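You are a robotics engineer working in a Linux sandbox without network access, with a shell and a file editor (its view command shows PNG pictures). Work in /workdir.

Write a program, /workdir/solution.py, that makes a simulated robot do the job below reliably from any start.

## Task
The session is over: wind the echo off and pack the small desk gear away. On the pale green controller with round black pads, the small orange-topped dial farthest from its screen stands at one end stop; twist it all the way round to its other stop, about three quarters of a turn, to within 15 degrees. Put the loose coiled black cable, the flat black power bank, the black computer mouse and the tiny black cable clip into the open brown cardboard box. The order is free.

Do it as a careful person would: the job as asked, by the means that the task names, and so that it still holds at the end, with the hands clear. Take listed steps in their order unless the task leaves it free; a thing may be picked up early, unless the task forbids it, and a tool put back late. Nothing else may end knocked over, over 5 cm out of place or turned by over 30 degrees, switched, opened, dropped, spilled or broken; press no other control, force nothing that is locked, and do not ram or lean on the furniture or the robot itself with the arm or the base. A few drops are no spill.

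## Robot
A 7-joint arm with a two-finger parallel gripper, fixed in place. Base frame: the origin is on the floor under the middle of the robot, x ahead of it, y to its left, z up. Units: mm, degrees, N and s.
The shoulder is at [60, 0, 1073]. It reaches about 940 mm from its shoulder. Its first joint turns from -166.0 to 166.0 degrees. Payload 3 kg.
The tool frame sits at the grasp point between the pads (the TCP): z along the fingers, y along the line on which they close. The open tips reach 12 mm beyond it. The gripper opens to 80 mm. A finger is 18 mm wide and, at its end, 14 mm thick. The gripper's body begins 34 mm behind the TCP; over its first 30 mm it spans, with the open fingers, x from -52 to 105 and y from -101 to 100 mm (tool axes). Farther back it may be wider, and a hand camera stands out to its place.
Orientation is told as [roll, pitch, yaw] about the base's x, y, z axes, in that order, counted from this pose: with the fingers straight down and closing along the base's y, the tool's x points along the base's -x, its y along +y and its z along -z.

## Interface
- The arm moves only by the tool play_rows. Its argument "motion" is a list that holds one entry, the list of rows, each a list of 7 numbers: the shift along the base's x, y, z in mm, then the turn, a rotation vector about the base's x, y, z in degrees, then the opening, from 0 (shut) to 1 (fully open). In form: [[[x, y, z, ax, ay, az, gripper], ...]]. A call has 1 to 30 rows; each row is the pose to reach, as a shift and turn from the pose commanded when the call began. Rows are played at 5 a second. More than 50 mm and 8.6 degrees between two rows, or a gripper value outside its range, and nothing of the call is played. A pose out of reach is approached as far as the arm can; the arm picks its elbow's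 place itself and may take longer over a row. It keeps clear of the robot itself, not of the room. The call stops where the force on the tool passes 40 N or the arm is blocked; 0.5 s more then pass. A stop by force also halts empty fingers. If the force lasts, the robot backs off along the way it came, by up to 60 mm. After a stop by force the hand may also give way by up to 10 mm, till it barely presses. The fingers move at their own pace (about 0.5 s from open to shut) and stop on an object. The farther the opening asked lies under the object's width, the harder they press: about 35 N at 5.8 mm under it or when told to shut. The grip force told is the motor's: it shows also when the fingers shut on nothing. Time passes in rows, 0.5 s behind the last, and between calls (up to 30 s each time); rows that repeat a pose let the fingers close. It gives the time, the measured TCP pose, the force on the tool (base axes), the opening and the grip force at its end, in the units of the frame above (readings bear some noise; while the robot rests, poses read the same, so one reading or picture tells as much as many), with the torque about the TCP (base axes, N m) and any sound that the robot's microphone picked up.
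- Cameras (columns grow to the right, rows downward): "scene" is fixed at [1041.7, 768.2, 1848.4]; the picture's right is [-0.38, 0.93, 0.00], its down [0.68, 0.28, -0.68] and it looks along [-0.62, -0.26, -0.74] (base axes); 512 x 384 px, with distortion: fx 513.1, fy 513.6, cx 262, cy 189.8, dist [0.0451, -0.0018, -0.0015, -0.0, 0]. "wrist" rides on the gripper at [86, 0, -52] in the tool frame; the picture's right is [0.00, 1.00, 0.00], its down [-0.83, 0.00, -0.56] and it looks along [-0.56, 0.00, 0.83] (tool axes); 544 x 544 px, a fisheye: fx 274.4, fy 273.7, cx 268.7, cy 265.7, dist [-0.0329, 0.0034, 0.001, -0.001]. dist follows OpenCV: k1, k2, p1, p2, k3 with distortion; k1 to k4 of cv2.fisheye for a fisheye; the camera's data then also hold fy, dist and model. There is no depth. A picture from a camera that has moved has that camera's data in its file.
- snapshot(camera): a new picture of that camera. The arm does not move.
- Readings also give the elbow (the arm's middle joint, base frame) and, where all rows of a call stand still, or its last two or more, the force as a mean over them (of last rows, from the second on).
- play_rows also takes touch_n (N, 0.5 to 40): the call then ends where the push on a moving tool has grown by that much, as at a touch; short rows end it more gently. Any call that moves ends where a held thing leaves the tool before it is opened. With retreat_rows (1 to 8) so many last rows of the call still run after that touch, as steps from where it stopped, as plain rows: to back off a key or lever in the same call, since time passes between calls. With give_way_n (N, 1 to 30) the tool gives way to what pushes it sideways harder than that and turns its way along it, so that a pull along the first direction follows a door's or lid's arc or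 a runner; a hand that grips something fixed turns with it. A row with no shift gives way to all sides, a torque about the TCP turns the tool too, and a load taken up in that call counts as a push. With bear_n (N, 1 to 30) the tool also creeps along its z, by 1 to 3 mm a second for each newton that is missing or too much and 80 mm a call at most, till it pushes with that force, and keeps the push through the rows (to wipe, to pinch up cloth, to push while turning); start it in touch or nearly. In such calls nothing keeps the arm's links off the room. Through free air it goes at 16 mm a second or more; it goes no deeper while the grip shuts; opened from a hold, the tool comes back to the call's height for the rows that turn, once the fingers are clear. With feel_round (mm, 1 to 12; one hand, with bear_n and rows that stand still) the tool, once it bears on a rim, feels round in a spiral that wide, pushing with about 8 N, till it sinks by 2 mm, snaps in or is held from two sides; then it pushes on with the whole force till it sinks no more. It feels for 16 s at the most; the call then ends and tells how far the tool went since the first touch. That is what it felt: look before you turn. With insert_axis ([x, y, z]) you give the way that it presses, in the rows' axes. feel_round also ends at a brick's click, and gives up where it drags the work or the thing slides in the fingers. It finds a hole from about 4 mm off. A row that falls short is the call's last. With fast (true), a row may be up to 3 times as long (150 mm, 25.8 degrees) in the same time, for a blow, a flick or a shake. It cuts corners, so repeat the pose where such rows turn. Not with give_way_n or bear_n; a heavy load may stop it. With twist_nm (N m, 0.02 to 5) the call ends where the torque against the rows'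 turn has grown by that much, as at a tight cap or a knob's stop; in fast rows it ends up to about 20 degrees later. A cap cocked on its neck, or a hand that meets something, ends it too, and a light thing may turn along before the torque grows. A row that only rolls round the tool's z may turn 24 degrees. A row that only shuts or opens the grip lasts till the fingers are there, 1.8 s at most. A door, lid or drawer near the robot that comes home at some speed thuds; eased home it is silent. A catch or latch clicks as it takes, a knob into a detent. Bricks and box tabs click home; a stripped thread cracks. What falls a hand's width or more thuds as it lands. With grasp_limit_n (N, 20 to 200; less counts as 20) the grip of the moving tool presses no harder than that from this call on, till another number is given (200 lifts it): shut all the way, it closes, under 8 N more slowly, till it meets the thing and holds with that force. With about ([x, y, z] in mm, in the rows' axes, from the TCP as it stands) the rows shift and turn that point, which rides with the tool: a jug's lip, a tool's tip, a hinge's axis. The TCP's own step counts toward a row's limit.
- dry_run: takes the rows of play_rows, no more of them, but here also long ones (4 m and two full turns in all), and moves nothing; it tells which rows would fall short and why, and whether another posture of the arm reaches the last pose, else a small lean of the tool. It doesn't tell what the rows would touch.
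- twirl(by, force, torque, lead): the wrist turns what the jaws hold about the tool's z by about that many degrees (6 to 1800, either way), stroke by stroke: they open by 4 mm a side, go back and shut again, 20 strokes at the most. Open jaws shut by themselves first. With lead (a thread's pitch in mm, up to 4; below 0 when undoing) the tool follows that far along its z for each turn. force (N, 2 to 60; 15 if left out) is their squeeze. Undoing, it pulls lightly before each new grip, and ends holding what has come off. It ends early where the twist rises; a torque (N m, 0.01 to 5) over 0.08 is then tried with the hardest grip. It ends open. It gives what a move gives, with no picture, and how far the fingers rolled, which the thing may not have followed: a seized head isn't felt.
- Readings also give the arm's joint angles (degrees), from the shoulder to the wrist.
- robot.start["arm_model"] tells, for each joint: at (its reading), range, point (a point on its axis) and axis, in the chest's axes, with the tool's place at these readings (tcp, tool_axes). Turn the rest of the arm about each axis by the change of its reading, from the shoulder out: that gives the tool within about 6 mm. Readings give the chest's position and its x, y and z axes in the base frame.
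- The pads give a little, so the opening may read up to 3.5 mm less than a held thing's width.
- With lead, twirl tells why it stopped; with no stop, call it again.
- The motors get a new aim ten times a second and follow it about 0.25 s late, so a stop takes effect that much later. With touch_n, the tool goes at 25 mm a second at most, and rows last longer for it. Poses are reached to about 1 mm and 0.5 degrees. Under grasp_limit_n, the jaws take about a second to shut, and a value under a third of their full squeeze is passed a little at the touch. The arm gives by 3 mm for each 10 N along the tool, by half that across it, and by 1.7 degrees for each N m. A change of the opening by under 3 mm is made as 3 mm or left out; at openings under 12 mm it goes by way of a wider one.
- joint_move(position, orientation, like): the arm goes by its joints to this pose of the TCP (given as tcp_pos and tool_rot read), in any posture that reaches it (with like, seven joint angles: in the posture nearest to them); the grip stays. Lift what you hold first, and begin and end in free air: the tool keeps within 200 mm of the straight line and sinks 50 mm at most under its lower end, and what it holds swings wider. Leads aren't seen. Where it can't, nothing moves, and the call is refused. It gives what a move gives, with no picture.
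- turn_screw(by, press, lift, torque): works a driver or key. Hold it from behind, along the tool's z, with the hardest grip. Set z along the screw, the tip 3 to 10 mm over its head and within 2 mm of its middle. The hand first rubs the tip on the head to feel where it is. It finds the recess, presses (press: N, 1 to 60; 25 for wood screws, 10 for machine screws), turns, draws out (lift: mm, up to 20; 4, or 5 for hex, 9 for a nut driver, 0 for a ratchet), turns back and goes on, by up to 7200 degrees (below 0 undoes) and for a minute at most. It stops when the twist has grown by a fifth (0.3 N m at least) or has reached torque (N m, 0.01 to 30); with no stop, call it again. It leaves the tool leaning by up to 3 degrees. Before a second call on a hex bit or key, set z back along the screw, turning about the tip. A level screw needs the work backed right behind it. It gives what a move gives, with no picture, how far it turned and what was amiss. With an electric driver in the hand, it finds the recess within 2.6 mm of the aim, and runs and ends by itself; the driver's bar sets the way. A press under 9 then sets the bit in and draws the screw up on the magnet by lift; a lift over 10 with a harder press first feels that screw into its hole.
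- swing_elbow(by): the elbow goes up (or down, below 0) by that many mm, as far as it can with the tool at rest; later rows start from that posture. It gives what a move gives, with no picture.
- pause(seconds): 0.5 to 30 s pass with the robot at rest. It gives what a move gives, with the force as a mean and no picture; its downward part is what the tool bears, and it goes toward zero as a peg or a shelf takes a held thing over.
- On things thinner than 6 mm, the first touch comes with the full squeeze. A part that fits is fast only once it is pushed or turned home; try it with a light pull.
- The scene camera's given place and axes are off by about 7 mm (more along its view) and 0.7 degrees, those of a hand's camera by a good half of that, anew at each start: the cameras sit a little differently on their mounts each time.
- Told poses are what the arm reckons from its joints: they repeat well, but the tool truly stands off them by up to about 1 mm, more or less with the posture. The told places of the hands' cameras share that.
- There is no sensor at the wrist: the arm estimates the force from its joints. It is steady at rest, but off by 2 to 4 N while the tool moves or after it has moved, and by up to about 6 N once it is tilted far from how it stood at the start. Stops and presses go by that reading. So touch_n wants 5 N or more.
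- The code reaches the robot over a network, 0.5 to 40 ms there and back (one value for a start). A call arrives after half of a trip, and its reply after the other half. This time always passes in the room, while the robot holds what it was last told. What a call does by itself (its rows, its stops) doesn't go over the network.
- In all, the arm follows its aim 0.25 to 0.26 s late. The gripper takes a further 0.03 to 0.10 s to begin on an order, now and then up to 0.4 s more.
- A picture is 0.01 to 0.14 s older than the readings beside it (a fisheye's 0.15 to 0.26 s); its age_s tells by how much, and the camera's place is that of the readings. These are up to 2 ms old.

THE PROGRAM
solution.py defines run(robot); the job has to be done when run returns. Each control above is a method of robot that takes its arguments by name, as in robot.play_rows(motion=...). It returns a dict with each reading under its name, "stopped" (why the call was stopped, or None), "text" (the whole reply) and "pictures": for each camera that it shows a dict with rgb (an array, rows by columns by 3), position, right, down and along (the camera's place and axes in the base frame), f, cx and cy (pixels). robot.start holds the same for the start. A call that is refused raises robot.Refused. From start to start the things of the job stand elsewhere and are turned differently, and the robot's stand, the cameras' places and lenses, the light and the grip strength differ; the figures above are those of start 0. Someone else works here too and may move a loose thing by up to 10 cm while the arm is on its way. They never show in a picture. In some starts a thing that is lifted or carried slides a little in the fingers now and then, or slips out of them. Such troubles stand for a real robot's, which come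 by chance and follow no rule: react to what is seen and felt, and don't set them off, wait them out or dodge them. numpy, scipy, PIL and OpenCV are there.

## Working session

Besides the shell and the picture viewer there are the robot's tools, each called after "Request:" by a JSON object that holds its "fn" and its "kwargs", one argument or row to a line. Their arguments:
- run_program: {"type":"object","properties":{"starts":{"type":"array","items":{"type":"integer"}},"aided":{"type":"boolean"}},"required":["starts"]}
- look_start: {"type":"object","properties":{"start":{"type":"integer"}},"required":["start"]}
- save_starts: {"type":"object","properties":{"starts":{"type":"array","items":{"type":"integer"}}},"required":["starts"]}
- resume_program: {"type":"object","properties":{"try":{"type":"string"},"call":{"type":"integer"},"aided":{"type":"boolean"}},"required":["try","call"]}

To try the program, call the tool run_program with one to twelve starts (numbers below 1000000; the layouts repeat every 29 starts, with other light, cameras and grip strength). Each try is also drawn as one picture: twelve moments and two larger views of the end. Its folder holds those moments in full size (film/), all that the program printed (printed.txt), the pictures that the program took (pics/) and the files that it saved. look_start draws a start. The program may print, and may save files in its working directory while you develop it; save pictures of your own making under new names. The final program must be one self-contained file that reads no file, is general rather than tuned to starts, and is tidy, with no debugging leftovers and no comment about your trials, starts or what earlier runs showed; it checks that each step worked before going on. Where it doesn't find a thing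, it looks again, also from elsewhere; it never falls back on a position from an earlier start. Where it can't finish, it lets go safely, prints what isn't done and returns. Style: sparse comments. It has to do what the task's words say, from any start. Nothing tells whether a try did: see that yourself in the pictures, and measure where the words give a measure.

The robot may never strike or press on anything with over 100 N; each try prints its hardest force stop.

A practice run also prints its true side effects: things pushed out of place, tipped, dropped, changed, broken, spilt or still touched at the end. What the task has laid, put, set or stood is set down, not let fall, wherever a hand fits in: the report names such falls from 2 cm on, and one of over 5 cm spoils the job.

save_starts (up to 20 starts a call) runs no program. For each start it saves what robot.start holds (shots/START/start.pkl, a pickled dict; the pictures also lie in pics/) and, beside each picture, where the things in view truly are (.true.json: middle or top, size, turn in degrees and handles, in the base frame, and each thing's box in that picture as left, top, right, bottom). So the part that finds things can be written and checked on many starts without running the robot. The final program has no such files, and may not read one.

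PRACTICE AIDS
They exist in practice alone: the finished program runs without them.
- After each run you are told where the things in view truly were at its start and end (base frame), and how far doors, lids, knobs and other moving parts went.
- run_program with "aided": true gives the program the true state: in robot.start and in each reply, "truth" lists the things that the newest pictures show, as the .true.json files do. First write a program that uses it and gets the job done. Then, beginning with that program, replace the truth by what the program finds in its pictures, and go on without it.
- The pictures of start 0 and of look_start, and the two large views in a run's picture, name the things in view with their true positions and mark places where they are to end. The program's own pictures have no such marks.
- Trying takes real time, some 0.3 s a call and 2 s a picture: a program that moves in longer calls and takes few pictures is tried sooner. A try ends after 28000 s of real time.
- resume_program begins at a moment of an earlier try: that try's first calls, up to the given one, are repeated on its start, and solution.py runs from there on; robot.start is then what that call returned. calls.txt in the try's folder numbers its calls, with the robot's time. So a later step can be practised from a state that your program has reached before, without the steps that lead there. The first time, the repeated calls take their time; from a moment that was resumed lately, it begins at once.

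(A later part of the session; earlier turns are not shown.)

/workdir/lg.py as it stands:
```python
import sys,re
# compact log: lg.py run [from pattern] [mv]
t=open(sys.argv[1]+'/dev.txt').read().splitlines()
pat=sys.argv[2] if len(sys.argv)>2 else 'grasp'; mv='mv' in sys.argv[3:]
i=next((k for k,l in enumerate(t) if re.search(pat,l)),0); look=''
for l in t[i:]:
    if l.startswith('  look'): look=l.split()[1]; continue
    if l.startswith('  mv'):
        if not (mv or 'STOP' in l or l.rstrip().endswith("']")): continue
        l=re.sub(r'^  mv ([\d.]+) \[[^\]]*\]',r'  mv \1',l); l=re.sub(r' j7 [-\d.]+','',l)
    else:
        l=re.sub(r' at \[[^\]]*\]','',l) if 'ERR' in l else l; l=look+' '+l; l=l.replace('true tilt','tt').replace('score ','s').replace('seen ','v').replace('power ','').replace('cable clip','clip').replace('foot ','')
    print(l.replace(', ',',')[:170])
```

Request:
{"fn": "run_program", "kwargs": {
  "starts": [20,21,23,24,25,26,27],
  "aided": true
}}

```text
start 20: the program ran to its end; ended at 299 s after 141 calls; force stops 0; side effects: none; picture: runs/015_start20/film.png
truly, at the start (base frame, mm): pad controller echo dial middle [621.0, 326.0, 768.0], turned to 270.0 degrees (shut 0.0, open 270.0); coiled cable middle [353.0, 629.0, 747.0], turned 45.0 degrees; tape box middle [202.0, 555.0, 771.0], turned -45.0 degrees; power bank middle [277.0, 720.0, 753.0], turned -80.0 degrees; computer mouse middle [36.0, 671.0, 761.0], turned -165.0 degrees; cable clip middle [200.0, 787.0, 751.0], turned -162.0 degrees; pad controller roll pad middle [389.0, 326.0, 762.0], slid to -0.0 (shut 0.0, open 2.0); pad controller pad three middle [424.0, 350.0, 762.0], slid to -0.0 (shut 0.0, open 2.0); pad controller save key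 middle [370.0, 313.0, 762.0], slid to -0.0 (shut 0.0, open 2.0); pad controller copy key middle [385.0, 292.0, 762.0], slid to -0.0 (shut 0.0, open 2.0); pad controller undo key middle [355.0, 335.0, 762.0], slid to -0.0 (shut 0.0, open 2.0); pad controller pad four middle [452.0, 309.0, 762.0], slid to -0.0 (shut 0.0, open 2.0); pad controller mute key middle [400.0, 271.0, 762.0], slid to -0.0 (shut 0.0, open 2.0); pad controller pad two middle [395.0, 391.0, 762.0], slid to -0.0 (shut 0.0, open 2.0); pad controller play key middle [340.0, 356.0, 762.0], slid to -0.0 (shut 0.0, open 2.0); pad controller seq key middle [414.0, 249.0, 762.0], slid to -0.0 (shut 0.0, open 2.0)
truly, at the end (base frame, mm): pad controller echo dial middle [621.0, 326.0, 768.0], turned to 0.0 degrees (shut 0.0, open 270.0); coiled cable middle [214.0, 531.0, 751.0], turned -22.0 degrees; tape box middle [201.0, 555.0, 771.0], turned -45.0 degrees; power bank middle [222.0, 532.0, 771.0], turned -135.0 degrees; computer mouse middle [155.0, 601.0, 765.0], turned 135.0 degrees; cable clip middle [252.0, 559.0, 755.0], turned 136.0 degrees; computer mouse scroll wheel middle [137.0, 580.0, 771.0], turned to -0.0 degrees (shut 0.0, open 360.0); pad controller rec key middle [310.0, 398.0, 762.0], slid to -0.0 (shut 0.0, open 2.0); pad controller pad one middle [366.0, 432.0, 762.0], slid to -0.0 (shut 0.0, open 2.0); pad controller stop key middle [325.0, 377.0, 762.0], slid to -0.0 (shut 0.0, open 2.0); pad controller pad eleven middle [442.0, 484.0, 762.0], slid to -0.0 (shut 0.0, open 2.0); pad controller pad six middle [418.0, 438.0, 762.0], slid to -0.0 (shut 0.0, open 2.0); pad controller pad two middle [395.0, 391.0, 762.0], slid to -0.0 (shut 0.0, open 2.0); pad controller play key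 middle [340.0, 356.0, 762.0], slid to -0.0 (shut 0.0, open 2.0); pad controller pad twelve middle [470.0, 443.0, 762.0], slid to -0.0 (shut 0.0, open 2.0); pad controller undo key middle [355.0, 335.0, 762.0], slid to -0.0 (shut 0.0, open 2.0)
truly, parts that move: pad controller echo dial turns from 0 (shut) to 270 (open) degrees: 270 at the start, -0 to 270 on the way, 0 at the end; pad controller roll pad slides from 0 (shut) to 2 (open) mm: -0 at the start, -0 to -0 on the way, -0 at the end; pad controller pad three slides from 0 (shut) to 2 (open) mm: -0 at the start, -0 to -0 on the way, -0 at the end; pad controller save key slides from 0 (shut) to 2 (open) mm: -0 at the start, -0 to -0 on the way, -0 at the end; pad controller copy key slides from 0 (shut) to 2 (open) mm: -0 at the start, -0 to -0 on the way, -0 at the end; pad controller undo key slides from 0 (shut) to 2 (open) mm: -0 at the start, -0 to -0 on the way, -0 at the end; pad controller pad four slides from 0 (shut) to 2 (open) mm: -0 at the start, -0 to -0 on the way, -0 at the end; pad controller mute key slides from 0 (shut) to 2 (open) mm: -0 at the start, -0 to -0 on the way, -0 at the end

start 21: the program ran to its end; ended at 370 s after 156 calls; force stops 0; side effects: none; picture: runs/015_start21/film.png
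truly, at the start (base frame, mm): pad controller echo dial middle [619.0, -159.0, 768.0], turned to 270.0 degrees (shut 0.0, open 270.0); coiled cable middle [645.0, 245.0, 747.0], turned 0.0 degrees; tape box middle [485.0, 300.0, 771.0], turned -90.0 degrees; power bank middle [678.0, 345.0, 753.0], turned 66.0 degrees; computer mouse middle [462.0, 508.0, 761.0], turned 87.0 degrees; cable clip middle [637.0, 464.0, 751.0], turned -47.0 degrees; computer mouse scroll wheel middle [435.0, 507.0, 767.0], turned to 0.0 degrees (shut 0.0, open 360.0); pad controller rec key middle [451.0, 112.0, 762.0], slid to -0.0 (shut 0.0, open 2.0); pad controller stop key middle [446.0, 87.0, 762.0], slid to -0.0 (shut 0.0, open 2.0)
truly, at the end (base frame, mm): pad controller echo dial middle [620.0, -159.0, 768.0], turned to 0.0 degrees (shut 0.0, open 270.0); coiled cable middle [481.0, 271.0, 751.0], turned 48.0 degrees; tape box middle [485.0, 310.0, 771.0], turned -91.0 degrees; power bank middle [486.0, 282.0, 771.0], turned -146.0 degrees; computer mouse middle [490.0, 375.0, 765.0], turned 85.0 degrees; cable clip middle [441.0, 257.0, 769.0], turned -88.0 degrees; computer mouse scroll wheel middle [463.0, 374.0, 771.0], turned to -0.0 degrees (shut 0.0, open 360.0); charging pad middle [662.0, 550.0, 745.0], turned -90.0 degrees; computer keyboard up key middle [537.0, 689.0, 748.0], slid to -0.0 (shut 0.0, open 2.0); computer keyboard right key middle [516.0, 685.0, 747.0], slid to -0.0 (shut 0.0, open 2.0); computer keyboard close bracket key middle [578.0, 697.0, 751.0], slid to -0.0 (shut 0.0, open 2.0); computer keyboard delete key middle [599.0, 701.0, 753.0], slid to -0.0 (shut 0.0, open 2.0); computer keyboard enter key middle [556.0, 704.0, 750.0], slid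 to -0.0 (shut 0.0, open 2.0); computer keyboard slash key middle [533.0, 710.0, 748.0], slid to -0.0 (shut 0.0, open 2.0); computer keyboard down key middle [512.0, 706.0, 747.0], slid to -0.0 (shut 0.0, open 2.0); midi keyboard middle d key middle [826.0, 528.0, 794.0], turned to -0.0 degrees (shut 0.0, open 3.0)
truly, parts that move: pad controller echo dial turns from 0 (shut) to 270 (open) degrees: 270 at the start, -0 to 270 on the way, 0 at the end; computer mouse scroll wheel turns from 0 (shut) to 360 (open) degrees: 0 at the start, 0 to 0 on the way, -0 at the end; pad controller rec key slides from 0 (shut) to 2 (open) mm: -0 at the start, -0 to -0 on the way, -0 at the end; pad controller stop key slides from 0 (shut) to 2 (open) mm: -0 at the start, -0 to -0 on the way, -0 at the end; pad controller pad thirteen slides from 0 (shut) to 2 (open) mm: -0 at the start, -0 to -0 on the way, -0 at the end; pad controller pad eight slides from 0 (shut) to 2 (open) mm: -0 at the start, -0 to -0 on the way, -0 at the end; pad controller pad fourteen slides from 0 (shut) to 2 (open) mm: -0 at the start, -0 to -0 on the way, -0 at the end; pad controller pad seven slides from 0 (shut) to 2 (open) mm: -0 at the start, -0 to -0 on the way, -0 at the end

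start 23: the program ran to its end; ended at 382 s after 162 calls; force stops 0; side effects: none; picture: runs/015_start23/film.png
truly, at the start (base frame, mm): pad controller echo dial middle [656.0, 291.0, 768.0], turned to 270.0 degrees (shut 0.0, open 270.0); coiled cable middle [377.0, 587.0, 747.0], turned 99.0 degrees; tape box middle [237.0, 520.0, 771.0], turned -45.0 degrees; power bank middle [256.0, 683.0, 753.0], turned 34.0 degrees; computer mouse middle [86.0, 671.0, 761.0], turned -165.0 degrees; cable clip middle [414.0, 706.0, 751.0], turned -95.0 degrees; pad controller copy key middle [420.0, 257.0, 762.0], slid to -0.0 (shut 0.0, open 2.0); pad controller mute key middle [435.0, 235.0, 762.0], slid to -0.0 (shut 0.0, open 2.0); pad controller save key middle [405.0, 278.0, 762.0], slid to -0.0 (shut 0.0, open 2.0); pad controller seq key middle [450.0, 214.0, 762.0], slid to -0.0 (shut 0.0, open 2.0); pad controller undo key middle [390.0, 299.0, 762.0], slid to -0.0 (shut 0.0, open 2.0); pad controller roll pad middle [424.0, 290.0, 762.0], slid to -0.0 (shut 0.0, open 2.0); pad controller track key middle [465.0, 193.0, 762.0], slid to -0.0 (shut 0.0, open 2.0); pad controller play key middle [375.0, 321.0, 762.0], slid to -0.0 (shut 0.0, open 2.0); pad controller load key middle [480.0, 172.0, 762.0], slid to -0.0 (shut 0.0, open 2.0); pad controller stop key middle [360.0, 342.0, 762.0], slid to -0.0 (shut 0.0, open 2.0)
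truly, at the end (base frame, mm): pad controller echo dial middle [656.0, 291.0, 768.0], turned to 0.0 degrees (shut 0.0, open 270.0); coiled cable middle [219.0, 552.0, 751.0], turned -26.0 degrees; tape box middle [235.0, 521.0, 771.0], turned -45.0 degrees; power bank middle [215.0, 539.0, 776.0], turned -104.0 degrees; computer mouse middle [281.0, 473.0, 765.0], turned 135.0 degrees; cable clip middle [214.0, 489.0, 755.0], turned -126.0 degrees; charging pad middle [185.0, 822.0, 745.0], turned -45.0 degrees; computer mouse scroll wheel middle [263.0, 452.0, 771.0], turned to -0.0 degrees (shut 0.0, open 360.0); midi keyboard middle g key middle [370.0, 875.0, 794.0], turned to -0.0 degrees (shut 0.0, open 3.0); midi keyboard middle a key middle [386.0, 859.0, 794.0], turned to -0.0 degrees (shut 0.0, open 3.0); midi keyboard middle d key middle [316.0, 922.0, 794.0], turned to -0.0 degrees (shut 0.0, open 3.0); midi keyboard middle f key middle [357.0, 898.0, 794.0], turned to -0.0 degrees (shut 0.0, open 3.0); midi keyboard high d key middle [433.0, 805.0, 794.0], turned to -0.0 degrees (shut 0.0, open 3.0); midi keyboard middle b key middle [409.0, 846.0, 794.0], turned to -0.0 degrees (shut 0.0, open 3.0); midi keyboard middle e key middle [343.0, 913.0, 794.0], turned to -0.0 degrees (shut 0.0, open 3.0); midi keyboard high c key middle [423.0, 832.0, 794.0], turned to -0.0 degrees (shut 0.0, open 3.0)
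truly, parts that move: pad controller echo dial turns from 0 (shut) to 270 (open) degrees: 270 at the start, -0 to 270 on the way, 0 at the end; pad controller copy key slides from 0 (shut) to 2 (open) mm: -0 at the start, -0 to -0 on the way, -0 at the end; pad controller mute key slides from 0 (shut) to 2 (open) mm: -0 at the start, -0 to -0 on the way, -0 at the end; pad controller save key slides from 0 (shut) to 2 (open) mm: -0 at the start, -0 to -0 on the way, -0 at the end; pad controller seq key slides from 0 (shut) to 2 (open) mm: -0 at the start, -0 to -0 on the way, -0 at the end; pad controller undo key slides from 0 (shut) to 2 (open) mm: -0 at the start, -0 to -0 on the way, -0 at the end; pad controller roll pad slides from 0 (shut) to 2 (open) mm: -0 at the start, -0 to -0 on the way, -0 at the end; pad controller track key slides from 0 (shut) to 2 (open) mm: -0 at the start, -0 to -0 on the way, -0 at the end

start 24: the program ran to its end; ended at 332 s after 148 calls; force stops 0; side effects: none; picture: runs/015_start24/film.png
truly, at the start (base frame, mm): pad controller echo dial middle [586.0, 291.0, 768.0], turned to 270.0 degrees (shut 0.0, open 270.0); coiled cable middle [318.0, 594.0, 747.0], turned 45.0 degrees; tape box middle [166.0, 520.0, 771.0], turned -45.0 degrees; power bank middle [191.0, 668.0, 753.0], turned 45.0 degrees; computer mouse middle [29.0, 639.0, 761.0], turned 7.0 degrees; cable clip middle [241.0, 801.0, 751.0], turned 71.0 degrees; computer mouse scroll wheel middle [23.0, 666.0, 767.0], turned to -0.0 degrees (shut 0.0, open 360.0); computer keyboard right key middle [-84.0, 814.0, 747.0], slid to -0.0 (shut 0.0, open 2.0); computer keyboard up key middle [-73.0, 831.0, 748.0], slid to -0.0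 (shut 0.0, open 2.0); computer keyboard down key middle [-102.0, 826.0, 747.0], slid to -0.0 (shut 0.0, open 2.0); charging pad middle [114.0, 822.0, 745.0], turned -45.0 degrees; computer keyboard slash key middle [-91.0, 844.0, 748.0], slid to -0.0 (shut 0.0, open 2.0); computer keyboard enter key middle [-70.0, 855.0, 750.0], slid to -0.0 (shut 0.0, open 2.0); pad controller rec key middle [275.0, 363.0, 762.0], slid to -0.0 (shut 0.0, open 2.0); computer keyboard left key middle [-120.0, 838.0, 747.0], slid to -0.0 (shut 0.0, open 2.0); computer keyboard close bracket key middle [-49.0, 867.0, 751.0], slid to -0.0 (shut 0.0, open 2.0)
truly, at the end (base frame, mm): pad controller echo dial middle [586.0, 291.0, 768.0], turned to -0.0 degrees (shut 0.0, open 270.0); coiled cable middle [141.0, 539.0, 751.0], turned -14.0 degrees; tape box middle [167.0, 518.0, 771.0], turned -45.0 degrees; power bank middle [142.0, 536.0, 771.0], turned 45.0 degrees; computer mouse middle [213.0, 471.0, 765.0], turned -44.0 degrees; cable clip middle [198.0, 540.0, 763.0], turned 43.0 degrees; charging pad middle [114.0, 822.0, 745.0], turned -45.0 degrees; computer mouse scroll wheel middle [230.0, 492.0, 771.0], turned to -0.0 degrees (shut 0.0, open 360.0); midi keyboard middle g key middle [299.0, 875.0, 794.0], turned to -0.0 degrees (shut 0.0, open 3.0); midi keyboard middle a key middle [316.0, 859.0, 794.0], turned to -0.0 degrees (shut 0.0, open 3.0); computer keyboard up key middle [-73.0, 831.0, 748.0], slid to -0.0 (shut 0.0, open 2.0); midi keyboard middle d key middle [246.0, 922.0, 794.0], turned to -0.0 degrees (shut 0.0, open 3.0); computer keyboard right key middle [-84.0, 814.0, 747.0], slid to -0.0 (shut 0.0, open 2.0); computer keyboard close bracket key middle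 [-49.0, 867.0, 751.0], slid to -0.0 (shut 0.0, open 2.0); midi keyboard middle f key middle [286.0, 898.0, 794.0], turned to -0.0 degrees (shut 0.0, open 3.0); computer keyboard delete key middle [-37.0, 884.0, 753.0], slid to -0.0 (shut 0.0, open 2.0)
truly, parts that move: pad controller echo dial turns from 0 (shut) to 270 (open) degrees: 270 at the start, -0 to 270 on the way, -0 at the end; computer mouse scroll wheel turns from 0 (shut) to 360 (open) degrees: -0 at the start, -0 to -0 on the way, -0 at the end; computer keyboard right key slides from 0 (shut) to 2 (open) mm: -0 at the start, -0 to -0 on the way, -0 at the end; computer keyboard up key slides from 0 (shut) to 2 (open) mm: -0 at the start, -0 to -0 on the way, -0 at the end; computer keyboard down key slides from 0 (shut) to 2 (open) mm: -0 at the start, -0 to -0 on the way, -0 at the end; computer keyboard slash key slides from 0 (shut) to 2 (open) mm: -0 at the start, -0 to -0 on the way, -0 at the end; computer keyboard enter key slides from 0 (shut) to 2 (open) mm: -0 at the start, -0 to -0 on the way, -0 at the end; pad controller rec key slides from 0 (shut) to 2 (open) mm: -0 at the start, -0 to -0 on the way, -0 at the end

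start 25: the program ran to its end; ended at 330 s after 141 calls; force stops 0; side effects: none; picture: runs/015_start25/film.png
truly, at the start (base frame, mm): pad controller echo dial middle [550.0, 255.0, 768.0], turned to 270.0 degrees (shut 0.0, open 270.0); coiled cable middle [282.0, 558.0, 747.0], turned 45.0 degrees; tape box middle [131.0, 484.0, 771.0], turned -45.0 degrees; power bank middle [240.0, 658.0, 753.0], turned -31.0 degrees; computer mouse middle [15.0, 704.0, 761.0], turned -133.0 degrees; cable clip middle [177.0, 720.0, 751.0], turned 26.0 degrees; sampler tempo wheel middle [471.0, 562.0, 814.0], turned to 90.0 degrees (shut 0.0, open 270.0); pad controller pad eleven middle [371.0, 414.0, 762.0], slid to -0.0 (shut 0.0, open 2.0); pad controller pad six middle [347.0, 367.0, 762.0], slid to -0.0 (shut 0.0, open 2.0); pad controller pad one middle [295.0, 361.0, 762.0], slid to -0.0 (shut 0.0, open 2.0); pad controller pad twelve middle [400.0, 373.0, 762.0], slid to -0.0 (shut 0.0, open 2.0); pad controller pad seven middle [376.0, 326.0, 762.0], slid to -0.0 (shut 0.0, open 2.0); pad controller pad two middle [324.0, 320.0, 762.0], slid to -0.0 (shut 0.0, open 2.0); pad controller pad thirteen middle [428.0, 332.0, 762.0], slid to -0.0 (shut 0.0, open 2.0); sampler record gain knob middle [501.0, 619.0, 823.0], turned to 135.0 degrees (shut 0.0, open 270.0); sampler volume knob middle [528.0, 594.0, 823.0], turned to 135.0 degrees (shut 0.0, open 270.0)
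truly, at the end (base frame, mm): pad controller echo dial middle [550.0, 255.0, 768.0], turned to 0.1 degrees (shut 0.0, open 270.0); coiled cable middle [108.0, 507.0, 751.0], turned -84.0 degrees; tape box middle [132.0, 483.0, 771.0], turned -45.0 degrees; power bank middle [111.0, 505.0, 771.0], turned 45.0 degrees; computer mouse middle [176.0, 434.0, 765.0], turned 134.0 degrees; cable clip middle [104.0, 458.0, 763.0], turned -135.0 degrees; charging pad middle [79.0, 786.0, 745.0], turned -45.0 degrees; midi keyboard middle d key middle [211.0, 886.0, 794.0], turned to -0.0 degrees (shut 0.0, open 3.0); midi keyboard middle g key middle [264.0, 840.0, 794.0], turned to -0.0 degrees (shut 0.0, open 3.0); computer keyboard close bracket key middle [-84.0, 831.0, 751.0], slid to -0.0 (shut 0.0, open 2.0); computer keyboard up key middle [-108.0, 796.0, 748.0], slid to -0.0 (shut 0.0, open 2.0); midi keyboard middle f key middle [251.0, 862.0, 794.0], turned to -0.0 degrees (shut 0.0, open 3.0); computer keyboard delete key middle [-72.0, 849.0, 753.0], slid to -0.0 (shut 0.0, open 2.0); midi keyboard middle e key middle [237.0, 877.0, 794.0], turned to -0.0 degrees (shut 0.0, open 3.0); midi keyboard middle a key middle [281.0, 823.0, 794.0], turned to -0.0 degrees (shut 0.0, open 3.0); computer keyboard right key middle [-119.0, 779.0, 747.0], slid to -0.0 (shut 0.0, open 2.0)
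truly, parts that move: pad controller echo dial turns from 0 (shut) to 270 (open) degrees: 270 at the start, -0 to 270 on the way, 0.1 at the end; sampler tempo wheel turns from 0 (shut) to 270 (open) degrees: 90 at the start, 90 to 90 on the way, 90 at the end; pad controller pad eleven slides from 0 (shut) to 2 (open) mm: -0 at the start, -0 to -0 on the way, -0 at the end; pad controller pad six slides from 0 (shut) to 2 (open) mm: -0 at the start, -0 to -0 on the way, -0 at the end; pad controller pad one slides from 0 (shut) to 2 (open) mm: -0 at the start, -0 to -0 on the way, -0 at the end; pad controller pad twelve slides from 0 (shut) to 2 (open) mm: -0 at the start, -0 to -0 on the way, -0 at the end; pad controller pad seven slides from 0 (shut) to 2 (open) mm: -0 at the start, -0 to -0 on the way, -0 at the end; pad controller pad two slides from 0 (shut) to 2 (open) mm: -0 at the start, -0 to -0 on the way, -0 at the end

start 26: the program ran to its end; ended at 311 s after 136 calls; force stops 0; side effects: none; picture: runs/015_start26/film.png
truly, at the start (base frame, mm): pad controller echo dial middle [586.0, 291.0, 768.0], turned to 270.0 degrees (shut 0.0, open 270.0); coiled cable middle [298.0, 585.0, 747.0], turned 39.0 degrees; tape box middle [166.0, 520.0, 771.0], turned -45.0 degrees; power bank middle [259.0, 687.0, 753.0], turned -55.0 degrees; computer mouse middle [7.0, 692.0, 761.0], turned 118.0 degrees; cable clip middle [39.0, 798.0, 751.0], turned -49.0 degrees; pad controller track key middle [394.0, 193.0, 762.0], slid to -0.0 (shut 0.0, open 2.0); pad controller seq key middle [379.0, 214.0, 762.0], slid to -0.0 (shut 0.0, open 2.0); pad controller load key middle [409.0, 172.0, 762.0], slid to -0.0 (shut 0.0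, open 2.0); pad controller mute key middle [364.0, 235.0, 762.0], slid to -0.0 (shut 0.0, open 2.0); pad controller copy key middle [349.0, 257.0, 762.0], slid to -0.0 (shut 0.0, open 2.0); pad controller pad five middle [445.0, 233.0, 762.0], slid to -0.0 (shut 0.0, open 2.0); pad controller pad four middle [417.0, 274.0, 762.0], slid to -0.0 (shut 0.0, open 2.0); pad controller save key middle [334.0, 278.0, 762.0], slid to -0.0 (shut 0.0, open 2.0); pad controller roll pad middle [354.0, 290.0, 762.0], slid to -0.0 (shut 0.0, open 2.0); pad controller undo key middle [319.0, 299.0, 762.0], slid to -0.0 (shut 0.0, open 2.0)
truly, at the end (base frame, mm): pad controller echo dial middle [586.0, 291.0, 768.0], turned to 0.0 degrees (shut 0.0, open 270.0); coiled cable middle [145.0, 539.0, 751.0], turned -10.0 degrees; tape box middle [168.0, 518.0, 771.0], turned -45.0 degrees; power bank middle [146.0, 540.0, 771.0], turned 45.0 degrees; computer mouse middle [212.0, 470.0, 765.0], turned 135.0 degrees; cable clip middle [198.0, 544.0, 763.0], turned -43.0 degrees; charging pad middle [114.0, 822.0, 745.0], turned -45.0 degrees; midi keyboard middle g key middle [299.0, 875.0, 794.0], turned to -0.0 degrees (shut 0.0, open 3.0); midi keyboard middle a key middle [316.0, 859.0, 794.0], turned to -0.0 degrees (shut 0.0, open 3.0); midi keyboard middle d key middle [246.0, 922.0, 794.0], turned to -0.0 degrees (shut 0.0, open 3.0); computer keyboard up key middle [-73.0, 831.0, 748.0], slid to -0.0 (shut 0.0, open 2.0); computer keyboard right key middle [-84.0, 814.0, 747.0], slid to -0.0 (shut 0.0, open 2.0); computer keyboard close bracket key middle [-49.0, 867.0, 751.0], slid to -0.0 (shut 0.0, open 2.0); midi keyboard middle f key middle [286.0, 898.0, 794.0],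 turned to -0.0 degrees (shut 0.0, open 3.0); midi keyboard middle e key middle [272.0, 913.0, 794.0], turned to -0.0 degrees (shut 0.0, open 3.0); computer keyboard delete key middle [-37.0, 884.0, 753.0], slid to -0.0 (shut 0.0, open 2.0)
truly, parts that move: pad controller echo dial turns from 0 (shut) to 270 (open) degrees: 270 at the start, -0 to 270 on the way, 0 at the end; pad controller track key slides from 0 (shut) to 2 (open) mm: -0 at the start, -0 to -0 on the way, -0 at the end; pad controller seq key slides from 0 (shut) to 2 (open) mm: -0 at the start, -0 to -0 on the way, -0 at the end; pad controller load key slides from 0 (shut) to 2 (open) mm: -0 at the start, -0 to -0 on the way, -0 at the end; pad controller mute key slides from 0 (shut) to 2 (open) mm: -0 at the start, -0 to -0 on the way, -0 at the end; pad controller copy key slides from 0 (shut) to 2 (open) mm: -0 at the start, -0 to -0 on the way, -0 at the end; pad controller pad five slides from 0 (shut) to 2 (open) mm: -0 at the start, -0 to -0 on the way, -0 at the end; pad controller pad four slides from 0 (shut) to 2 (open) mm: -0 at the start, -0 to -0 on the way, -0 at the end

start 27: the program ran to its end; ended at 348 s after 148 calls; force stops 0; side effects: none; picture: runs/015_start27/film.png
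truly, at the start (base frame, mm): pad controller echo dial middle [586.0, 291.0, 768.0], turned to 270.0 degrees (shut 0.0, open 270.0); coiled cable middle [318.0, 594.0, 747.0], turned 45.0 degrees; tape box middle [166.0, 520.0, 771.0], turned -45.0 degrees; power bank middle [274.0, 716.0, 753.0], turned -46.0 degrees; computer mouse middle [41.0, 671.0, 761.0], turned -92.0 degrees; cable clip middle [64.0, 771.0, 751.0], turned -142.0 degrees; pad controller rec key middle [275.0, 363.0, 762.0], slid to -0.0 (shut 0.0, open 2.0); pad controller stop key middle [289.0, 342.0, 762.0], slid to -0.0 (shut 0.0, open 2.0); pad controller pad one middle [331.0, 396.0, 762.0], slid to -0.0 (shut 0.0, open 2.0); pad controller play key middle [304.0, 321.0, 762.0], slid to -0.0 (shut 0.0, open 2.0); pad controller pad two middle [359.0, 355.0, 762.0], slid to -0.0 (shut 0.0, open 2.0); pad controller undo key middle [319.0, 299.0, 762.0], slid to -0.0 (shut 0.0, open 2.0); pad controller pad six middle [383.0, 402.0, 762.0], slid to -0.0 (shut 0.0, open 2.0); pad controller save key middle [334.0, 278.0, 762.0], slid to -0.0 (shut 0.0, open 2.0); pad controller roll pad middle [354.0, 290.0, 762.0], slid to -0.0 (shut 0.0, open 2.0); pad controller pad eleven middle [406.0, 449.0, 762.0], slid to -0.0 (shut 0.0, open 2.0)
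truly, at the end (base frame, mm): pad controller echo dial middle [586.0, 290.0, 768.0], turned to 0.0 degrees (shut 0.0, open 270.0); coiled cable middle [145.0, 536.0, 751.0], turned -16.0 degrees; tape box middle [168.0, 518.0, 771.0], turned -45.0 degrees; power bank middle [146.0, 538.0, 771.0], turned 45.0 degrees; computer mouse middle [211.0, 469.0, 765.0], turned -43.0 degrees; cable clip middle [202.0, 540.0, 763.0], turned -135.0 degrees; charging pad middle [114.0, 822.0, 745.0], turned -45.0 degrees; computer mouse scroll wheel middle [228.0, 490.0, 771.0], turned to 0.0 degrees (shut 0.0, open 360.0); midi keyboard middle g key middle [299.0, 875.0, 794.0], turned to -0.0 degrees (shut 0.0, open 3.0); midi keyboard middle a key middle [316.0, 859.0, 794.0], turned to -0.0 degrees (shut 0.0, open 3.0); computer keyboard up key middle [-73.0, 831.0, 748.0], slid to -0.0 (shut 0.0, open 2.0); midi keyboard middle d key middle [246.0, 922.0, 794.0], turned to -0.0 degrees (shut 0.0, open 3.0); computer keyboard right key middle [-84.0, 814.0, 747.0], slid to -0.0 (shut 0.0, open 2.0); computer keyboard close bracket key middle [-49.0, 867.0, 751.0], slid to -0.0 (shut 0.0, open 2.0); midi keyboard middle f key middle [286.0, 898.0, 794.0], turned to -0.0 degrees (shut 0.0, open 3.0); computer keyboard delete key middle [-37.0, 884.0, 753.0], slid to -0.0 (shut 0.0, open 2.0)
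truly, parts that move: pad controller echo dial turns from 0 (shut) to 270 (open) degrees: 270 at the start, -0 to 270 on the way, 0 at the end; pad controller rec key slides from 0 (shut) to 2 (open) mm: -0 at the start, -0 to -0 on the way, -0 at the end; pad controller stop key slides from 0 (shut) to 2 (open) mm: -0 at the start, -0 to -0 on the way, -0 at the end; pad controller pad one slides from 0 (shut) to 2 (open) mm: -0 at the start, -0 to -0 on the way, -0 at the end; pad controller play key slides from 0 (shut) to 2 (open) mm: -0 at the start, -0 to -0 on the way, -0 at the end; pad controller pad two slides from 0 (shut) to 2 (open) mm: -0 at the start, -0 to -0 on the way, -0 at the end; pad controller undo key slides from 0 (shut) to 2 (open) mm: -0 at the start, -0 to -0 on the way, -0 at the end; pad controller pad six slides from 0 (shut) to 2 (open) mm: -0 at the start, -0 to -0 on the way, -0 at the end
```

```bash
cd /workdir; cat > sm.sh <<'EOF'
for r in "$@"; do echo == $r; python lg.py $r "cal" | grep -E "TROUBLE|END|down,|STOP|drag|aside|fallen" | grep -v "row .*twist\|torque" | sed -E 's/\[[^]]*\] w [0-9. ]+F \[[^]]*\]//; s/stopped in row [0-9]+: the force on the tool changed.*/touch/' | cut -c1-170 | awk '/down,/{printf "f%s ", $3; next} {print}'; done
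EOF
bash sm.sh runs/015*
```

```text
== runs/015_start20
  mv 155.0 [179.8,581.2,774.1]  {'touch_n': 7} STOP touch
f3.6 f8.4 f-0.2 f8.5 39 END | mouse [-65.0,0.0,765.0] tt0 top 787.0 | bank [31.0,-1.0,771.0] tt0 top 784.0 | clip [33.0,39.0,755.0] tt0 top 767.0 | cable [26.0,-8.0,751.0] tt0 top 758.0
== runs/015_start21
15 drag mouse (array([513.7,456.9,795.8]),array([10.,30., 0.]),0)
  mv 146.9 [514.6,456.9,794.2]  {'touch_n': 5} STOP touch
f1.3   mv 207.9 [484.2,313.6,767.5]  {'touch_n': 7} STOP touch
f13.2   mv 285.6 [482.7,288.0,802.5]  {'touch_n': 7} STOP touch
f24.1   mv 320.0 [441.4,257.2,777.6]  {'touch_n': 7} STOP touch
f6.5 42 END | mouse [-65.0,4.0,765.0] tt0 top 787.0 | bank [28.0,1.0,771.0] tt0 top 784.0 | clip [54.0,-43.0,769.0] tt0 top 781.0 | cable [39.0,-3.0,751.0] tt0 top 758.0
== runs/015_start23
f5.8   mv 175.3 [406.6,552.0,794.6]   STOP stopped in row 4: the held thing left the tool; the commanded pose is now the measured 
20 TROUBLE the cable slipped out of the fingers
f7.6   mv 305.5 [214.9,539.7,788.3]  {'touch_n': 7} STOP touch
f4.6   mv 344.9 [214.9,490.3,772.7]  {'touch_n': 7} STOP touch
f10.3 47 END | mouse [66.0,-1.0,765.0] tt0 top 787.0 | bank [-27.0,-1.0,776.0] tt6 top 796.0 | clip [8.0,-37.0,755.0] tt0 top 767.0 | cable [-33.0,11.0,751.0] tt0 top 758.0
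== runs/015_start24
f3.1 f4.8 f0.9 f4.5 43 END | mouse [66.0,-1.0,765.0] tt0 top 787.0 | bank [-30.0,-5.0,771.0] tt0 top 784.0 | clip [6.0,37.0,763.0] tt0 top 774.0 | cable [-33.0,-4.0,751.0] tt0 top 758.0
== runs/015_start25
f0.2 f9.4   mv 227.6 [108.9,507.0,778.5]  {'touch_n': 7} STOP touch
f-0.2   mv 283.0 [99.8,453.3,774.6]  {'touch_n': 7} STOP touch
f8.5 40 END | mouse [66.0,-4.0,765.0] tt0 top 787.0 | bank [-30.0,1.0,771.0] tt0 top 784.0 | clip [-2.0,-37.0,763.0] tt0 top 774.0 | cable [-34.0,0.0,751.0] tt0 top 758.0
== runs/015_start26
f6.8 f14.1 f-0.4   mv 272.0 [199.5,545.1,772.3]  {'touch_n': 7} STOP touch
f4.1 38 END | mouse [65.0,-3.0,765.0] tt0 top 787.0 | bank [-31.0,0.0,771.0] tt0 top 784.0 | clip [3.0,40.0,763.0] tt0 top 774.0 | cable [-31.0,-1.0,751.0] tt0 top 758.0
== runs/015_start27
f1.0 f9.3   mv 263.6 [144.5,539.5,779.2]  {'touch_n': 7} STOP touch
f1.5 f5.2 42 END | mouse [65.0,-4.0,765.0] tt0 top 787.0 | bank [-30.0,-1.0,771.0] tt0 top 784.0 | clip [8.0,40.0,763.0] tt0 top 774.0 | cable [-29.0,-4.0,751.0] tt0 top 758.0
```

```bash
cd /workdir; python lg.py runs/015_start21 "^grasp" mv | grep -vE "search .* None|in hand|follow (clip|bank|cable) .*740.0" | sed -E 's/stopped in row [0-9]+: the force on the tool changed.*/touch/; s/\{[^}]*\}//' | cut -c1-140 | sed -n 8,84p
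```

```text
  mv 118.8 [467.4,508.4,865.3] [5.0,-0.2,178.2] w 79.9 0.0 F [-0.2,0.7,-0.1]   
  mv 121.9 [468.2,508.4,814.4] [5.0,-0.2,178.1] w 79.9 0.1 F [-0.8,1.4,-0.5]   
13 follow mouse yaw 88.8 tilt 0.0 s0.01 v1.00 ERR [-38.3,44.2,0.5] 6.8 tt 0 [740.0,783.0]
13 search mouse yaw 85.7 tilt 0.0 s0.57 v1.00 ERR [-0.4,-2.0,0.5] 3.7 tt 0 [740.0,783.0]
  mv 125.7 [468.6,507.9,864.7] [5.0,-0.2,178.1] w 79.9 0.1 F [0.8,0.4,-1.9]   
13 grasp mouse [467.8 508.1 760.7] -182 5 80 6.4
  mv 127.1 [468.4,507.7,865.1] [5.0,-0.2,178.1] w 79.9 0.1 F [1.4,0.6,-1.6]   
14 follow box yaw -269.6 tilt 0.0 s0.57 v0.61 ERR [-1.6,-2.4,0.0] 0.4 tt 0 [740.0,802.0]
14 search box yaw -269.6 tilt 0.0 s0.57 v0.61 ERR [-1.6,-2.4,0.0] 0.4 tt 0 [740.0,802.0]
14 follow mouse yaw 79.3 tilt 0.0 s0.01 v1.00 ERR [-36.0,50.1,0.5] -2.7 tt 0 [740.0,783.0]
14 search mouse yaw 82.4 tilt 0.0 s0.88 v1.00 ERR [-0.7,-0.3,0.5] 0.4 tt 0 [740.0,783.0]
  mv 137.6 [463.9,497.1,910.0] [-0.2,-0.1,136.0] w 79.9 0.1 F [-0.3,-0.2,-0.4]   
15 follow mouse yaw 82.4 tilt 0.0 s0.96 v1.00 ERR [-0.2,0.2,0.5] 0.4 tt 0 [740.0,783.0]
15 drag mouse (array([513.7,456.9,795.8]),array([10.,30., 0.]),0)
  mv 142.2 [513.8,457.1,852.0] [0.1,0.1,0.2] w 4.0 0.0 F [-0.4,-0.2,-0.6]   
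  mv 144.7 [514.1,456.6,805.7] [0.1,0.1,0.2] w 4.0 0.2 F [1.4,1.3,-0.3]   
  mv 146.9 [514.6,456.9,794.2] [0.0,0.1,0.2] w 4.0 0.0 F [1.4,0.5,0.2]  STOP touch
  mv 149.1 [523.6,487.8,794.2] [0.1,-0.1,-0.3] w 4.3 0.8 F [0.6,-0.5,5.8]   
  mv 150.6 [523.2,486.6,860.6] [0.1,-0.1,-0.3] w 4.0 0.0 F [0.0,-0.1,-1.0]   
15 grasp mouse [517.8 481.9 763.7] -188 5 80 8.4
  mv 155.3 [517.4,481.0,860.5] [4.1,1.1,156.8] w 79.9 0.0 F [-0.3,0.6,-0.8]   
  mv 156.7 [517.0,481.3,860.7] [5.1,0.0,172.4] w 79.9 0.1 F [0.3,1.2,-0.4]   
16 follow box yaw -269.9 tilt 0.0 s0.59 v0.61 ERR [-3.0,-2.4,0.0] 0.1 tt 0 [740.0,802.0]
16 search box yaw -269.9 tilt 0.0 s0.59 v0.61 ERR [-3.0,-2.4,0.0] 0.1 tt 0 [740.0,802.0]
16 follow mouse yaw 82.5 tilt 0.0 s0.85 v1.00 ERR [-0.2,-0.2,0.5] 0.5 tt 0 [740.0,783.0]
16 grasp mouse [518.8 488.5 763.7] -187 5 80 9.5
  mv 158.4 [518.0,487.5,860.9] [5.1,0.0,172.3] w 79.9 0.0 F [-1.7,0.4,0.1]   
  mv 161.5 [518.3,488.2,810.0] [5.1,0.0,172.3] w 79.9 0.1 F [1.2,0.8,-0.2]   
17 follow mouse yaw 83.7 tilt 0.0 s0.72 v1.00 ERR [-0.7,-1.3,0.5] 1.7 tt 0 [740.0,783.0]
  mv 164.5 [518.4,488.1,759.3] [5.1,-0.1,172.3] w 79.9 0.1 F [-0.2,-0.2,-0.8]   
  mv 166.7 [518.3,488.1,759.3] [5.2,0.0,172.5] w 60.8 36.4 F [0.3,0.1,-1.9]   
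  mv 169.2 [518.5,487.9,847.3] [5.0,0.0,172.5] w 60.8 35.9 F [-0.5,0.3,-2.3]   
18 held mouse yaw 82.9 tilt 5.0 s0.43 v0.57 ERR [-1.1,0.4,-0.8] 1.9 tt 0 [828.0,871.0]
18 spot mouse [490.  327.  769.6] -187 0 4.5 11 [ 4.5  4.5  0.  10. ]
  mv 172.0 [489.2,326.2,847.7] [-0.1,0.0,173.3] w 60.8 35.5 F [-0.1,-0.4,-2.4]   
19 held mouse yaw 83.3 tilt 6.7 s0.49 v0.54 ERR [-0.8,0.2,-0.4] 1.3 tt 5 [826.0,874.0]
19 place box yaw -269.8 tilt 0.0 s0.60 v0.68 ERR [-1.0,0.7,0.0] 0.2 tt 0 [740.0,802.0]
19 spot mouse [490.4 327.2 769.6] -187 0 4.5 12 [4.5 4.5 0.  9. ]
  mv 173.6 [489.2,326.2,847.6] [-0.1,0.0,173.3] w 60.8 36.4 F [-0.1,-0.3,-2.6]   
  mv 177.6 [489.8,326.0,768.2] [-0.1,-0.1,173.3] w 60.8 36.1 F [0.4,0.7,-2.0]   
  mv 178.3 [489.9,326.0,768.3] [-0.1,-0.1,173.3] w 60.8 36.3 F [0.5,0.6,-2.0]   
  mv 179.4 [489.9,326.7,766.4] [-0.5,-0.1,173.3] w 60.8 36.0 F [-0.2,0.1,1.7]   
19    down,fall 1.3
  mv 180.7 [490.1,326.7,766.6] [-0.3,-0.1,173.4] w 68.8 0.1 F [0.1,-0.4,2.9]   
  mv 182.7 [489.8,326.5,860.5] [-0.2,-0.1,173.4] w 68.8 0.0 F [0.1,0.4,-0.3]   
  mv 184.0 [438.2,298.7,905.8] [-0.3,0.0,-179.6] w 79.9 0.0 F [0.2,1.2,-1.6]   
20 follow box yaw 90.0 tilt 0.0 s0.63 v1.00 ERR [-0.1,0.1,0.0] -0.0 tt 0 [740.0,802.0]
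20 search box yaw 90.0 tilt 0.0 s0.63 v1.00 ERR [-0.1,0.1,-0.0] -0.0 tt 0 [740.0,802.0]
20 follow mouse yaw 82.3 tilt 0.0 s0.80 v1.00 ERR [-0.6,-0.4,2.5] 0.3 tt 0 [744.0,787.0]
  mv 188.1 [483.9,275.0,847.1] [-0.1,-0.1,82.9] w 40.0 0.0 F [0.7,1.2,-0.6]   
  mv 192.2 [484.3,275.1,767.3] [0.0,-0.2,83.0] w 40.0 0.1 F [0.3,1.0,-0.7]   
  mv 195.7 [484.6,326.0,767.3] [0.0,-0.2,83.0] w 40.0 0.1 F [0.8,0.3,0.1]   
  mv 196.4 [484.1,321.1,767.3] [0.0,-0.2,82.9] w 40.0 0.1 F [1.4,1.8,-1.2]   
  mv 198.4 [484.1,320.7,861.1] [-0.2,-0.2,82.9] w 40.0 0.0 F [1.0,1.5,-1.1]   
  mv 199.7 [484.1,344.7,905.6] [-0.2,-0.2,89.9] w 79.9 0.0 F [0.6,-0.3,-0.7]   
21 follow box yaw 89.4 tilt 0.0 s0.33 v1.00 ERR [-1.2,-8.6,0.0] 0.4 tt 0 [740.0,802.0]
21 search box yaw 89.5 tilt 0.0 s0.65 v1.00 ERR [-0.8,-0.8,-0.0] 0.5 tt 0 [740.0,802.0]
21 search cable yaw -0.6 tilt 0.0 s0.65 v0.97 ERR [-2.1,0.5,-0.0] -0.6 tt 0 [740.0,754.0]
21 follow mouse yaw 82.7 tilt 0.0 s0.47 v1.00 ERR [-4.8,1.8,2.5] -4.3 tt 0 [744.0,787.0]
  mv 203.6 [483.8,313.4,847.7] [0.0,0.0,82.5] w 40.0 0.1 F [-1.2,1.1,-1.9]   
  mv 207.9 [484.2,313.6,767.5] [0.0,0.0,82.5] w 40.0 0.1 F [0.0,-0.1,-0.7]  STOP touch
  mv 209.8 [483.9,313.6,864.7] [0.0,0.0,82.5] w 40.0 0.0 F [-0.5,0.8,0.2]   
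  mv 211.1 [485.0,354.8,909.9] [0.0,-0.1,89.3] w 79.9 0.0 F [0.8,2.1,-1.7]   
22 follow box yaw 89.5 tilt 0.0 s0.64 v1.00 ERR [-0.5,-0.7,-0.0] 0.5 tt 0 [740.0,802.0]
22 search box yaw 89.5 tilt 0.0 s0.64 v1.00 ERR [-0.5,-0.7,-0.0] 0.5 tt 0 [740.0,802.0]
22 search cable yaw -0.5 tilt 0.0 s0.69 v0.95 ERR [-2.0,0.8,-0.0] -0.5 tt 0 [740.0,754.0]
22 follow mouse yaw 82.8 tilt 0.0 s0.49 v1.00 ERR [-4.4,1.6,2.5] -4.2 tt 0 [744.0,787.0]
22 grasp cable [642.8 270.4 755.7] -215 0 28 0.2
  mv 216.1 [643.1,270.6,865.3] [0.1,0.1,145.5] w 79.9 0.0 F [-0.3,0.7,-1.6]   
23 follow box yaw 89.6 tilt 0.0 s0.61 v0.69 ERR [-4.0,1.2,0.0] 0.6 tt 0 [740.0,802.0]
23 search box yaw 89.6 tilt 0.0 s0.61 v0.69 ERR [-4.0,1.2,0.0] 0.6 tt 0 [740.0,802.0]
23 grasp cable [642.1 271.4 755.7] -215 0 28 0.5
  mv 218.2 [642.4,271.6,865.2] [0.1,0.1,145.1] w 28.1 0.0 F [0.5,0.2,-1.3]   
  mv 222.5 [642.2,271.9,784.2] [0.1,0.0,145.1] w 28.1 0.0 F [0.7,0.3,-0.2]   
24 search cable yaw -0.2 tilt 0.0 s0.52 v0.89 ERR [-0.9,0.2,-0.0] -0.2 tt 0 [740.0,754.0]
  mv 226.5 [641.9,271.4,755.0] [0.1,0.0,145.1] w 28.1 0.1 F [1.4,-0.7,-1.3]   
  mv 228.7 [641.9,271.3,755.0] [0.1,0.1,145.1] w 10.1 36.3 F [1.4,-0.7,-1.4]   
```

```bash
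cd /workdir; python lg.py runs/015_start21 "^grasp power" mv | grep -vE "search .* None|in hand|follow (clip|bank|cable) .*740.0|search box" | sed -E 's/stopped in row [0-9]+: the force on the tool changed.*/touch/; s/\{[^}]*\}//' | cut -c1-140 | sed -n 7,28p; echo;  python lg.py runs/015_start23 "slipped" | grep -vE "search .* None|in hand|follow (clip|bank|cable) .*740.0|search box" | sed -E 's/stopped in row [0-9]+: the force on the tool changed.*/touch/; s/\{[^}]*\}//' | cut -c1-140 | sed -n 1,42p
```

```text
  mv 264.8 [676.8,345.5,760.5] [0.1,0.1,-24.3] w 68.0 0.0 F [1.0,0.7,-0.1]   
  mv 267.0 [676.8,345.5,760.5] [0.1,0.1,-24.3] w 49.7 36.5 F [1.3,0.8,0.6]   
  mv 269.5 [677.1,344.7,851.7] [0.1,0.1,-24.3] w 49.7 35.6 F [0.5,0.1,-3.3]   
30 held bank yaw 65.7 tilt 0.3 s0.89 v0.56 ERR [0.2,0.5,-0.1] -0.3 tt 0 [831.0,857.0]
30 spot bank [482.1 288.  777.8] -240 0 0.0 45 [28. 26.  2.  6.]
  mv 275.7 [516.5,297.6,851.8] [0.2,0.2,95.3] w 49.7 35.9 F [-0.5,0.1,-3.3]   
  mv 277.4 [484.3,288.1,851.9] [0.3,0.2,119.3] w 49.7 35.5 F [1.4,-0.5,-2.7]   
31 held bank yaw -150.6 tilt 0.7 s0.89 v0.45 ERR [-1.2,1.0,-0.5] 0.4 tt 0 [830.0,857.0]
31 place box yaw 89.5 tilt 0.0 s0.71 v0.61 ERR [-0.8,-0.3,0.0] 0.5 tt 0 [740.0,802.0]
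31 spot bank [482.8 287.9 778.4] -240 0 0.0 43 [29. 26.  2.  7.]
  mv 280.7 [484.3,288.2,851.9] [0.3,0.2,119.3] w 49.7 36.3 F [1.4,-0.5,-2.7]   
  mv 283.2 [484.7,288.2,808.5] [0.3,0.2,119.3] w 49.7 35.7 F [-0.4,0.5,-3.1]   
  mv 284.1 [482.8,288.0,808.1] [0.3,0.2,119.3] w 49.7 36.4 F [-0.2,1.4,-3.7]   
  mv 285.6 [482.7,288.0,802.5] [0.2,0.0,119.5] w 49.7 35.7 F [-0.8,1.2,-2.6]  STOP touch
31    down,fall 24.1
  mv 286.9 [482.8,288.1,803.6] [0.2,0.0,119.5] w 58.0 0.0 F [-0.1,1.2,0.7]   
  mv 288.5 [482.6,287.6,865.5] [0.2,0.0,119.5] w 58.0 0.0 F [0.7,0.5,-0.6]   
  mv 290.2 [484.8,355.6,910.8] [0.0,-0.1,89.5] w 79.9 0.0 F [-0.3,1.3,0.0]   
32 follow box yaw 89.6 tilt 0.0 s0.64 v1.00 ERR [-0.6,-0.6,-0.0] 0.6 tt 0 [740.0,802.0]
32 follow mouse yaw -265.1 tilt 0.0 s0.53 v0.72 ERR [-3.8,-2.7,2.5] 7.9 tt 0 [744.0,787.0]
32 follow cable yaw 47.4 tilt 0.0 s0.47 v0.42 ERR [1.3,0.8,0.0] -0.6 tt 0 [744.0,758.0]
32 follow bank yaw -140.7 tilt 0.0 s0.43 v0.50 ERR [-2.0,-1.6,-8.0] -1.7 tt 8 [756.0,800.0]

 TROUBLE the cable slipped out of the fingers
24 search cable yaw -260.7 tilt 0.0 s0.77 v4.00 ERR [-0.3,1.4,0.0] 0.3 tt 0 [740.0,754.0]
24 grasp cable [406.2 552.1 755.7] -121 0 28 4.3
25 follow box yaw -224.7 tilt 0.0 s0.53 v0.85 ERR [-1.2,-0.9,-0.0] 0.3 tt 0 [740.0,802.0]
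25 grasp cable [406.4 551.9 755.7] -120 0 28 4.5
26 search cable yaw -260.2 tilt 0.0 s0.31 v0.86 ERR [-0.9,-1.1,0.0] -1.2 tt 0 [740.0,754.0]
26 grasp cable [406.4 551.9 755.7] -120 0 28 4.4
27 follow box yaw -224.6 tilt 0.0 s0.53 v0.85 ERR [-1.1,-1.2,-0.0] 0.4 tt 0 [740.0,802.0]
27 search cable yaw -258.1 tilt 0.0 s0.64 v1.00 ERR [-0.5,2.0,-0.0] 0.9 tt 0 [740.0,754.0]
27 grasp cable [397.8 607.6 755.7] -133 0 28 9.4
28 follow box yaw -224.4 tilt 0.0 s0.50 v0.79 ERR [-1.0,-1.3,-0.0] 0.6 tt 0 [740.0,802.0]
28 search cable yaw -258.6 tilt 0.0 s0.66 v1.00 ERR [-0.8,1.4,-0.0] 0.4 tt 0 [740.0,754.0]
28 grasp cable [397.2 606.7 755.7] -134 0 28 4.7
29 search cable yaw -257.5 tilt 0.0 s0.46 v0.91 ERR [-0.6,1.7,0.0] 1.5 tt 0 [740.0,754.0]
30 held cable yaw -265.1 tilt 4.8 s0.43 v0.44 ERR [-1.2,0.7,0.2] -0.1 tt 1 [833.0,848.0]
30 spot cable [176.  552.5 769.9] -255 0 5.5 23 [12. 12.  0.  9.]
31 held cable yaw -22.6 tilt 2.4 s0.58 v0.50 ERR [0.4,0.0,0.5] 3.4 tt 0 [833.0,848.0]
31 place box yaw -225.5 tilt 0.0 s0.95 v0.34 ERR [-0.2,-0.1,0.0] -0.5 tt 0 [740.0,802.0]
31 spot cable [175.1 551.3 769.7] -255 0 7.5 26 [17. 17.  0.  8.]
31    down,fall 7.6
32 follow box yaw -224.5 tilt 0.0 s0.56 v1.00 ERR [0.3,0.4,-0.0] 0.5 tt 0 [740.0,802.0]
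32 follow mouse yaw -223.1 tilt 0.0 s0.76 v0.96 ERR [-1.5,1.1,0.5] -0.1 tt 0 [744.0,787.0]
32 follow cable yaw -24.9 tilt 0.0 s0.61 v1.00 ERR [0.1,0.5,0.9] 1.1 tt 0 [744.0,758.0]
32 grasp bank [255.3 685.1 764.6] -236 8 68 12.6
33 grasp bank [255.8 685.  764.6] -236 8 68 12.7
35 held bank yaw 34.4 tilt 0.7 s0.82 v0.59 ERR [-2.2,4.7,0.6] 0.4 tt 0 [827.0,853.0]
35 spot bank [211.9 537.2 783. ] -24 0 0.0 20 [26.  14.   5.7 10. ]
36 held bank yaw -112.7 tilt 8.1 s0.75 v0.46 ERR [4.6,-0.8,0.3] 1.3 tt 8 [821.0,866.0]
36 place box yaw -224.8 tilt 0.0 s0.50 v0.62 ERR [-0.5,0.5,0.0] 0.2 tt 0 [740.0,802.0]
36 spot bank [215.1 539.8 783.7] -15 0 0.0 19 [24.  14.   5.7 11. ]
  mv 305.5 [214.9,539.7,788.3] [-0.3,0.0,-14.4] w 50.5 22.8 F [0.1,-0.1,-0.9]  STOP touch
36    down,fall 4.6
37 follow box yaw -224.8 tilt 0.0 s0.67 v1.00 ERR [-0.4,-0.2,0.0] 0.2 tt 0 [740.0,802.0]
37 follow mouse yaw -224.6 tilt 0.0 s0.78 v0.88 ERR [0.6,0.5,0.5] 0.4 tt 0 [744.0,787.0]
37 follow cable yaw -25.1 tilt 0.0 s0.00 v0.00 ERR [-0.4,-0.0,0.9] 0.9 tt 0 [744.0,758.0]
37 follow bank yaw -103.2 tilt 0.0 s0.50 v0.54 ERR [2.2,4.2,-4.0] 0.8 tt 6 [757.0,796.0]
37 grasp clip [412.2 704.3 759.2] -125 28 42 19.7
38 grasp clip [411.9 703.  759.2] -125 28 42 20.0
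40 spot clip [214.7 490.1 769.9] -126 0 7.5 11 [ 7.5  7.5  0.  17. ]
41 place box yaw -224.6 tilt 0.0 s0.50 v0.88 ERR [0.5,0.1,0.0] 0.4 tt 0 [740.0,802.0]
41 spot clip [214.7 490.1 769.9] -126 0 7.5 11 [ 7.5  7.5  0.  17. ]
  mv 344.9 [214.9,490.3,772.7] [0.1,0.2,-125.8] w 14.8 22.9 F [0.3,-0.6,0.9]  STOP touch
```

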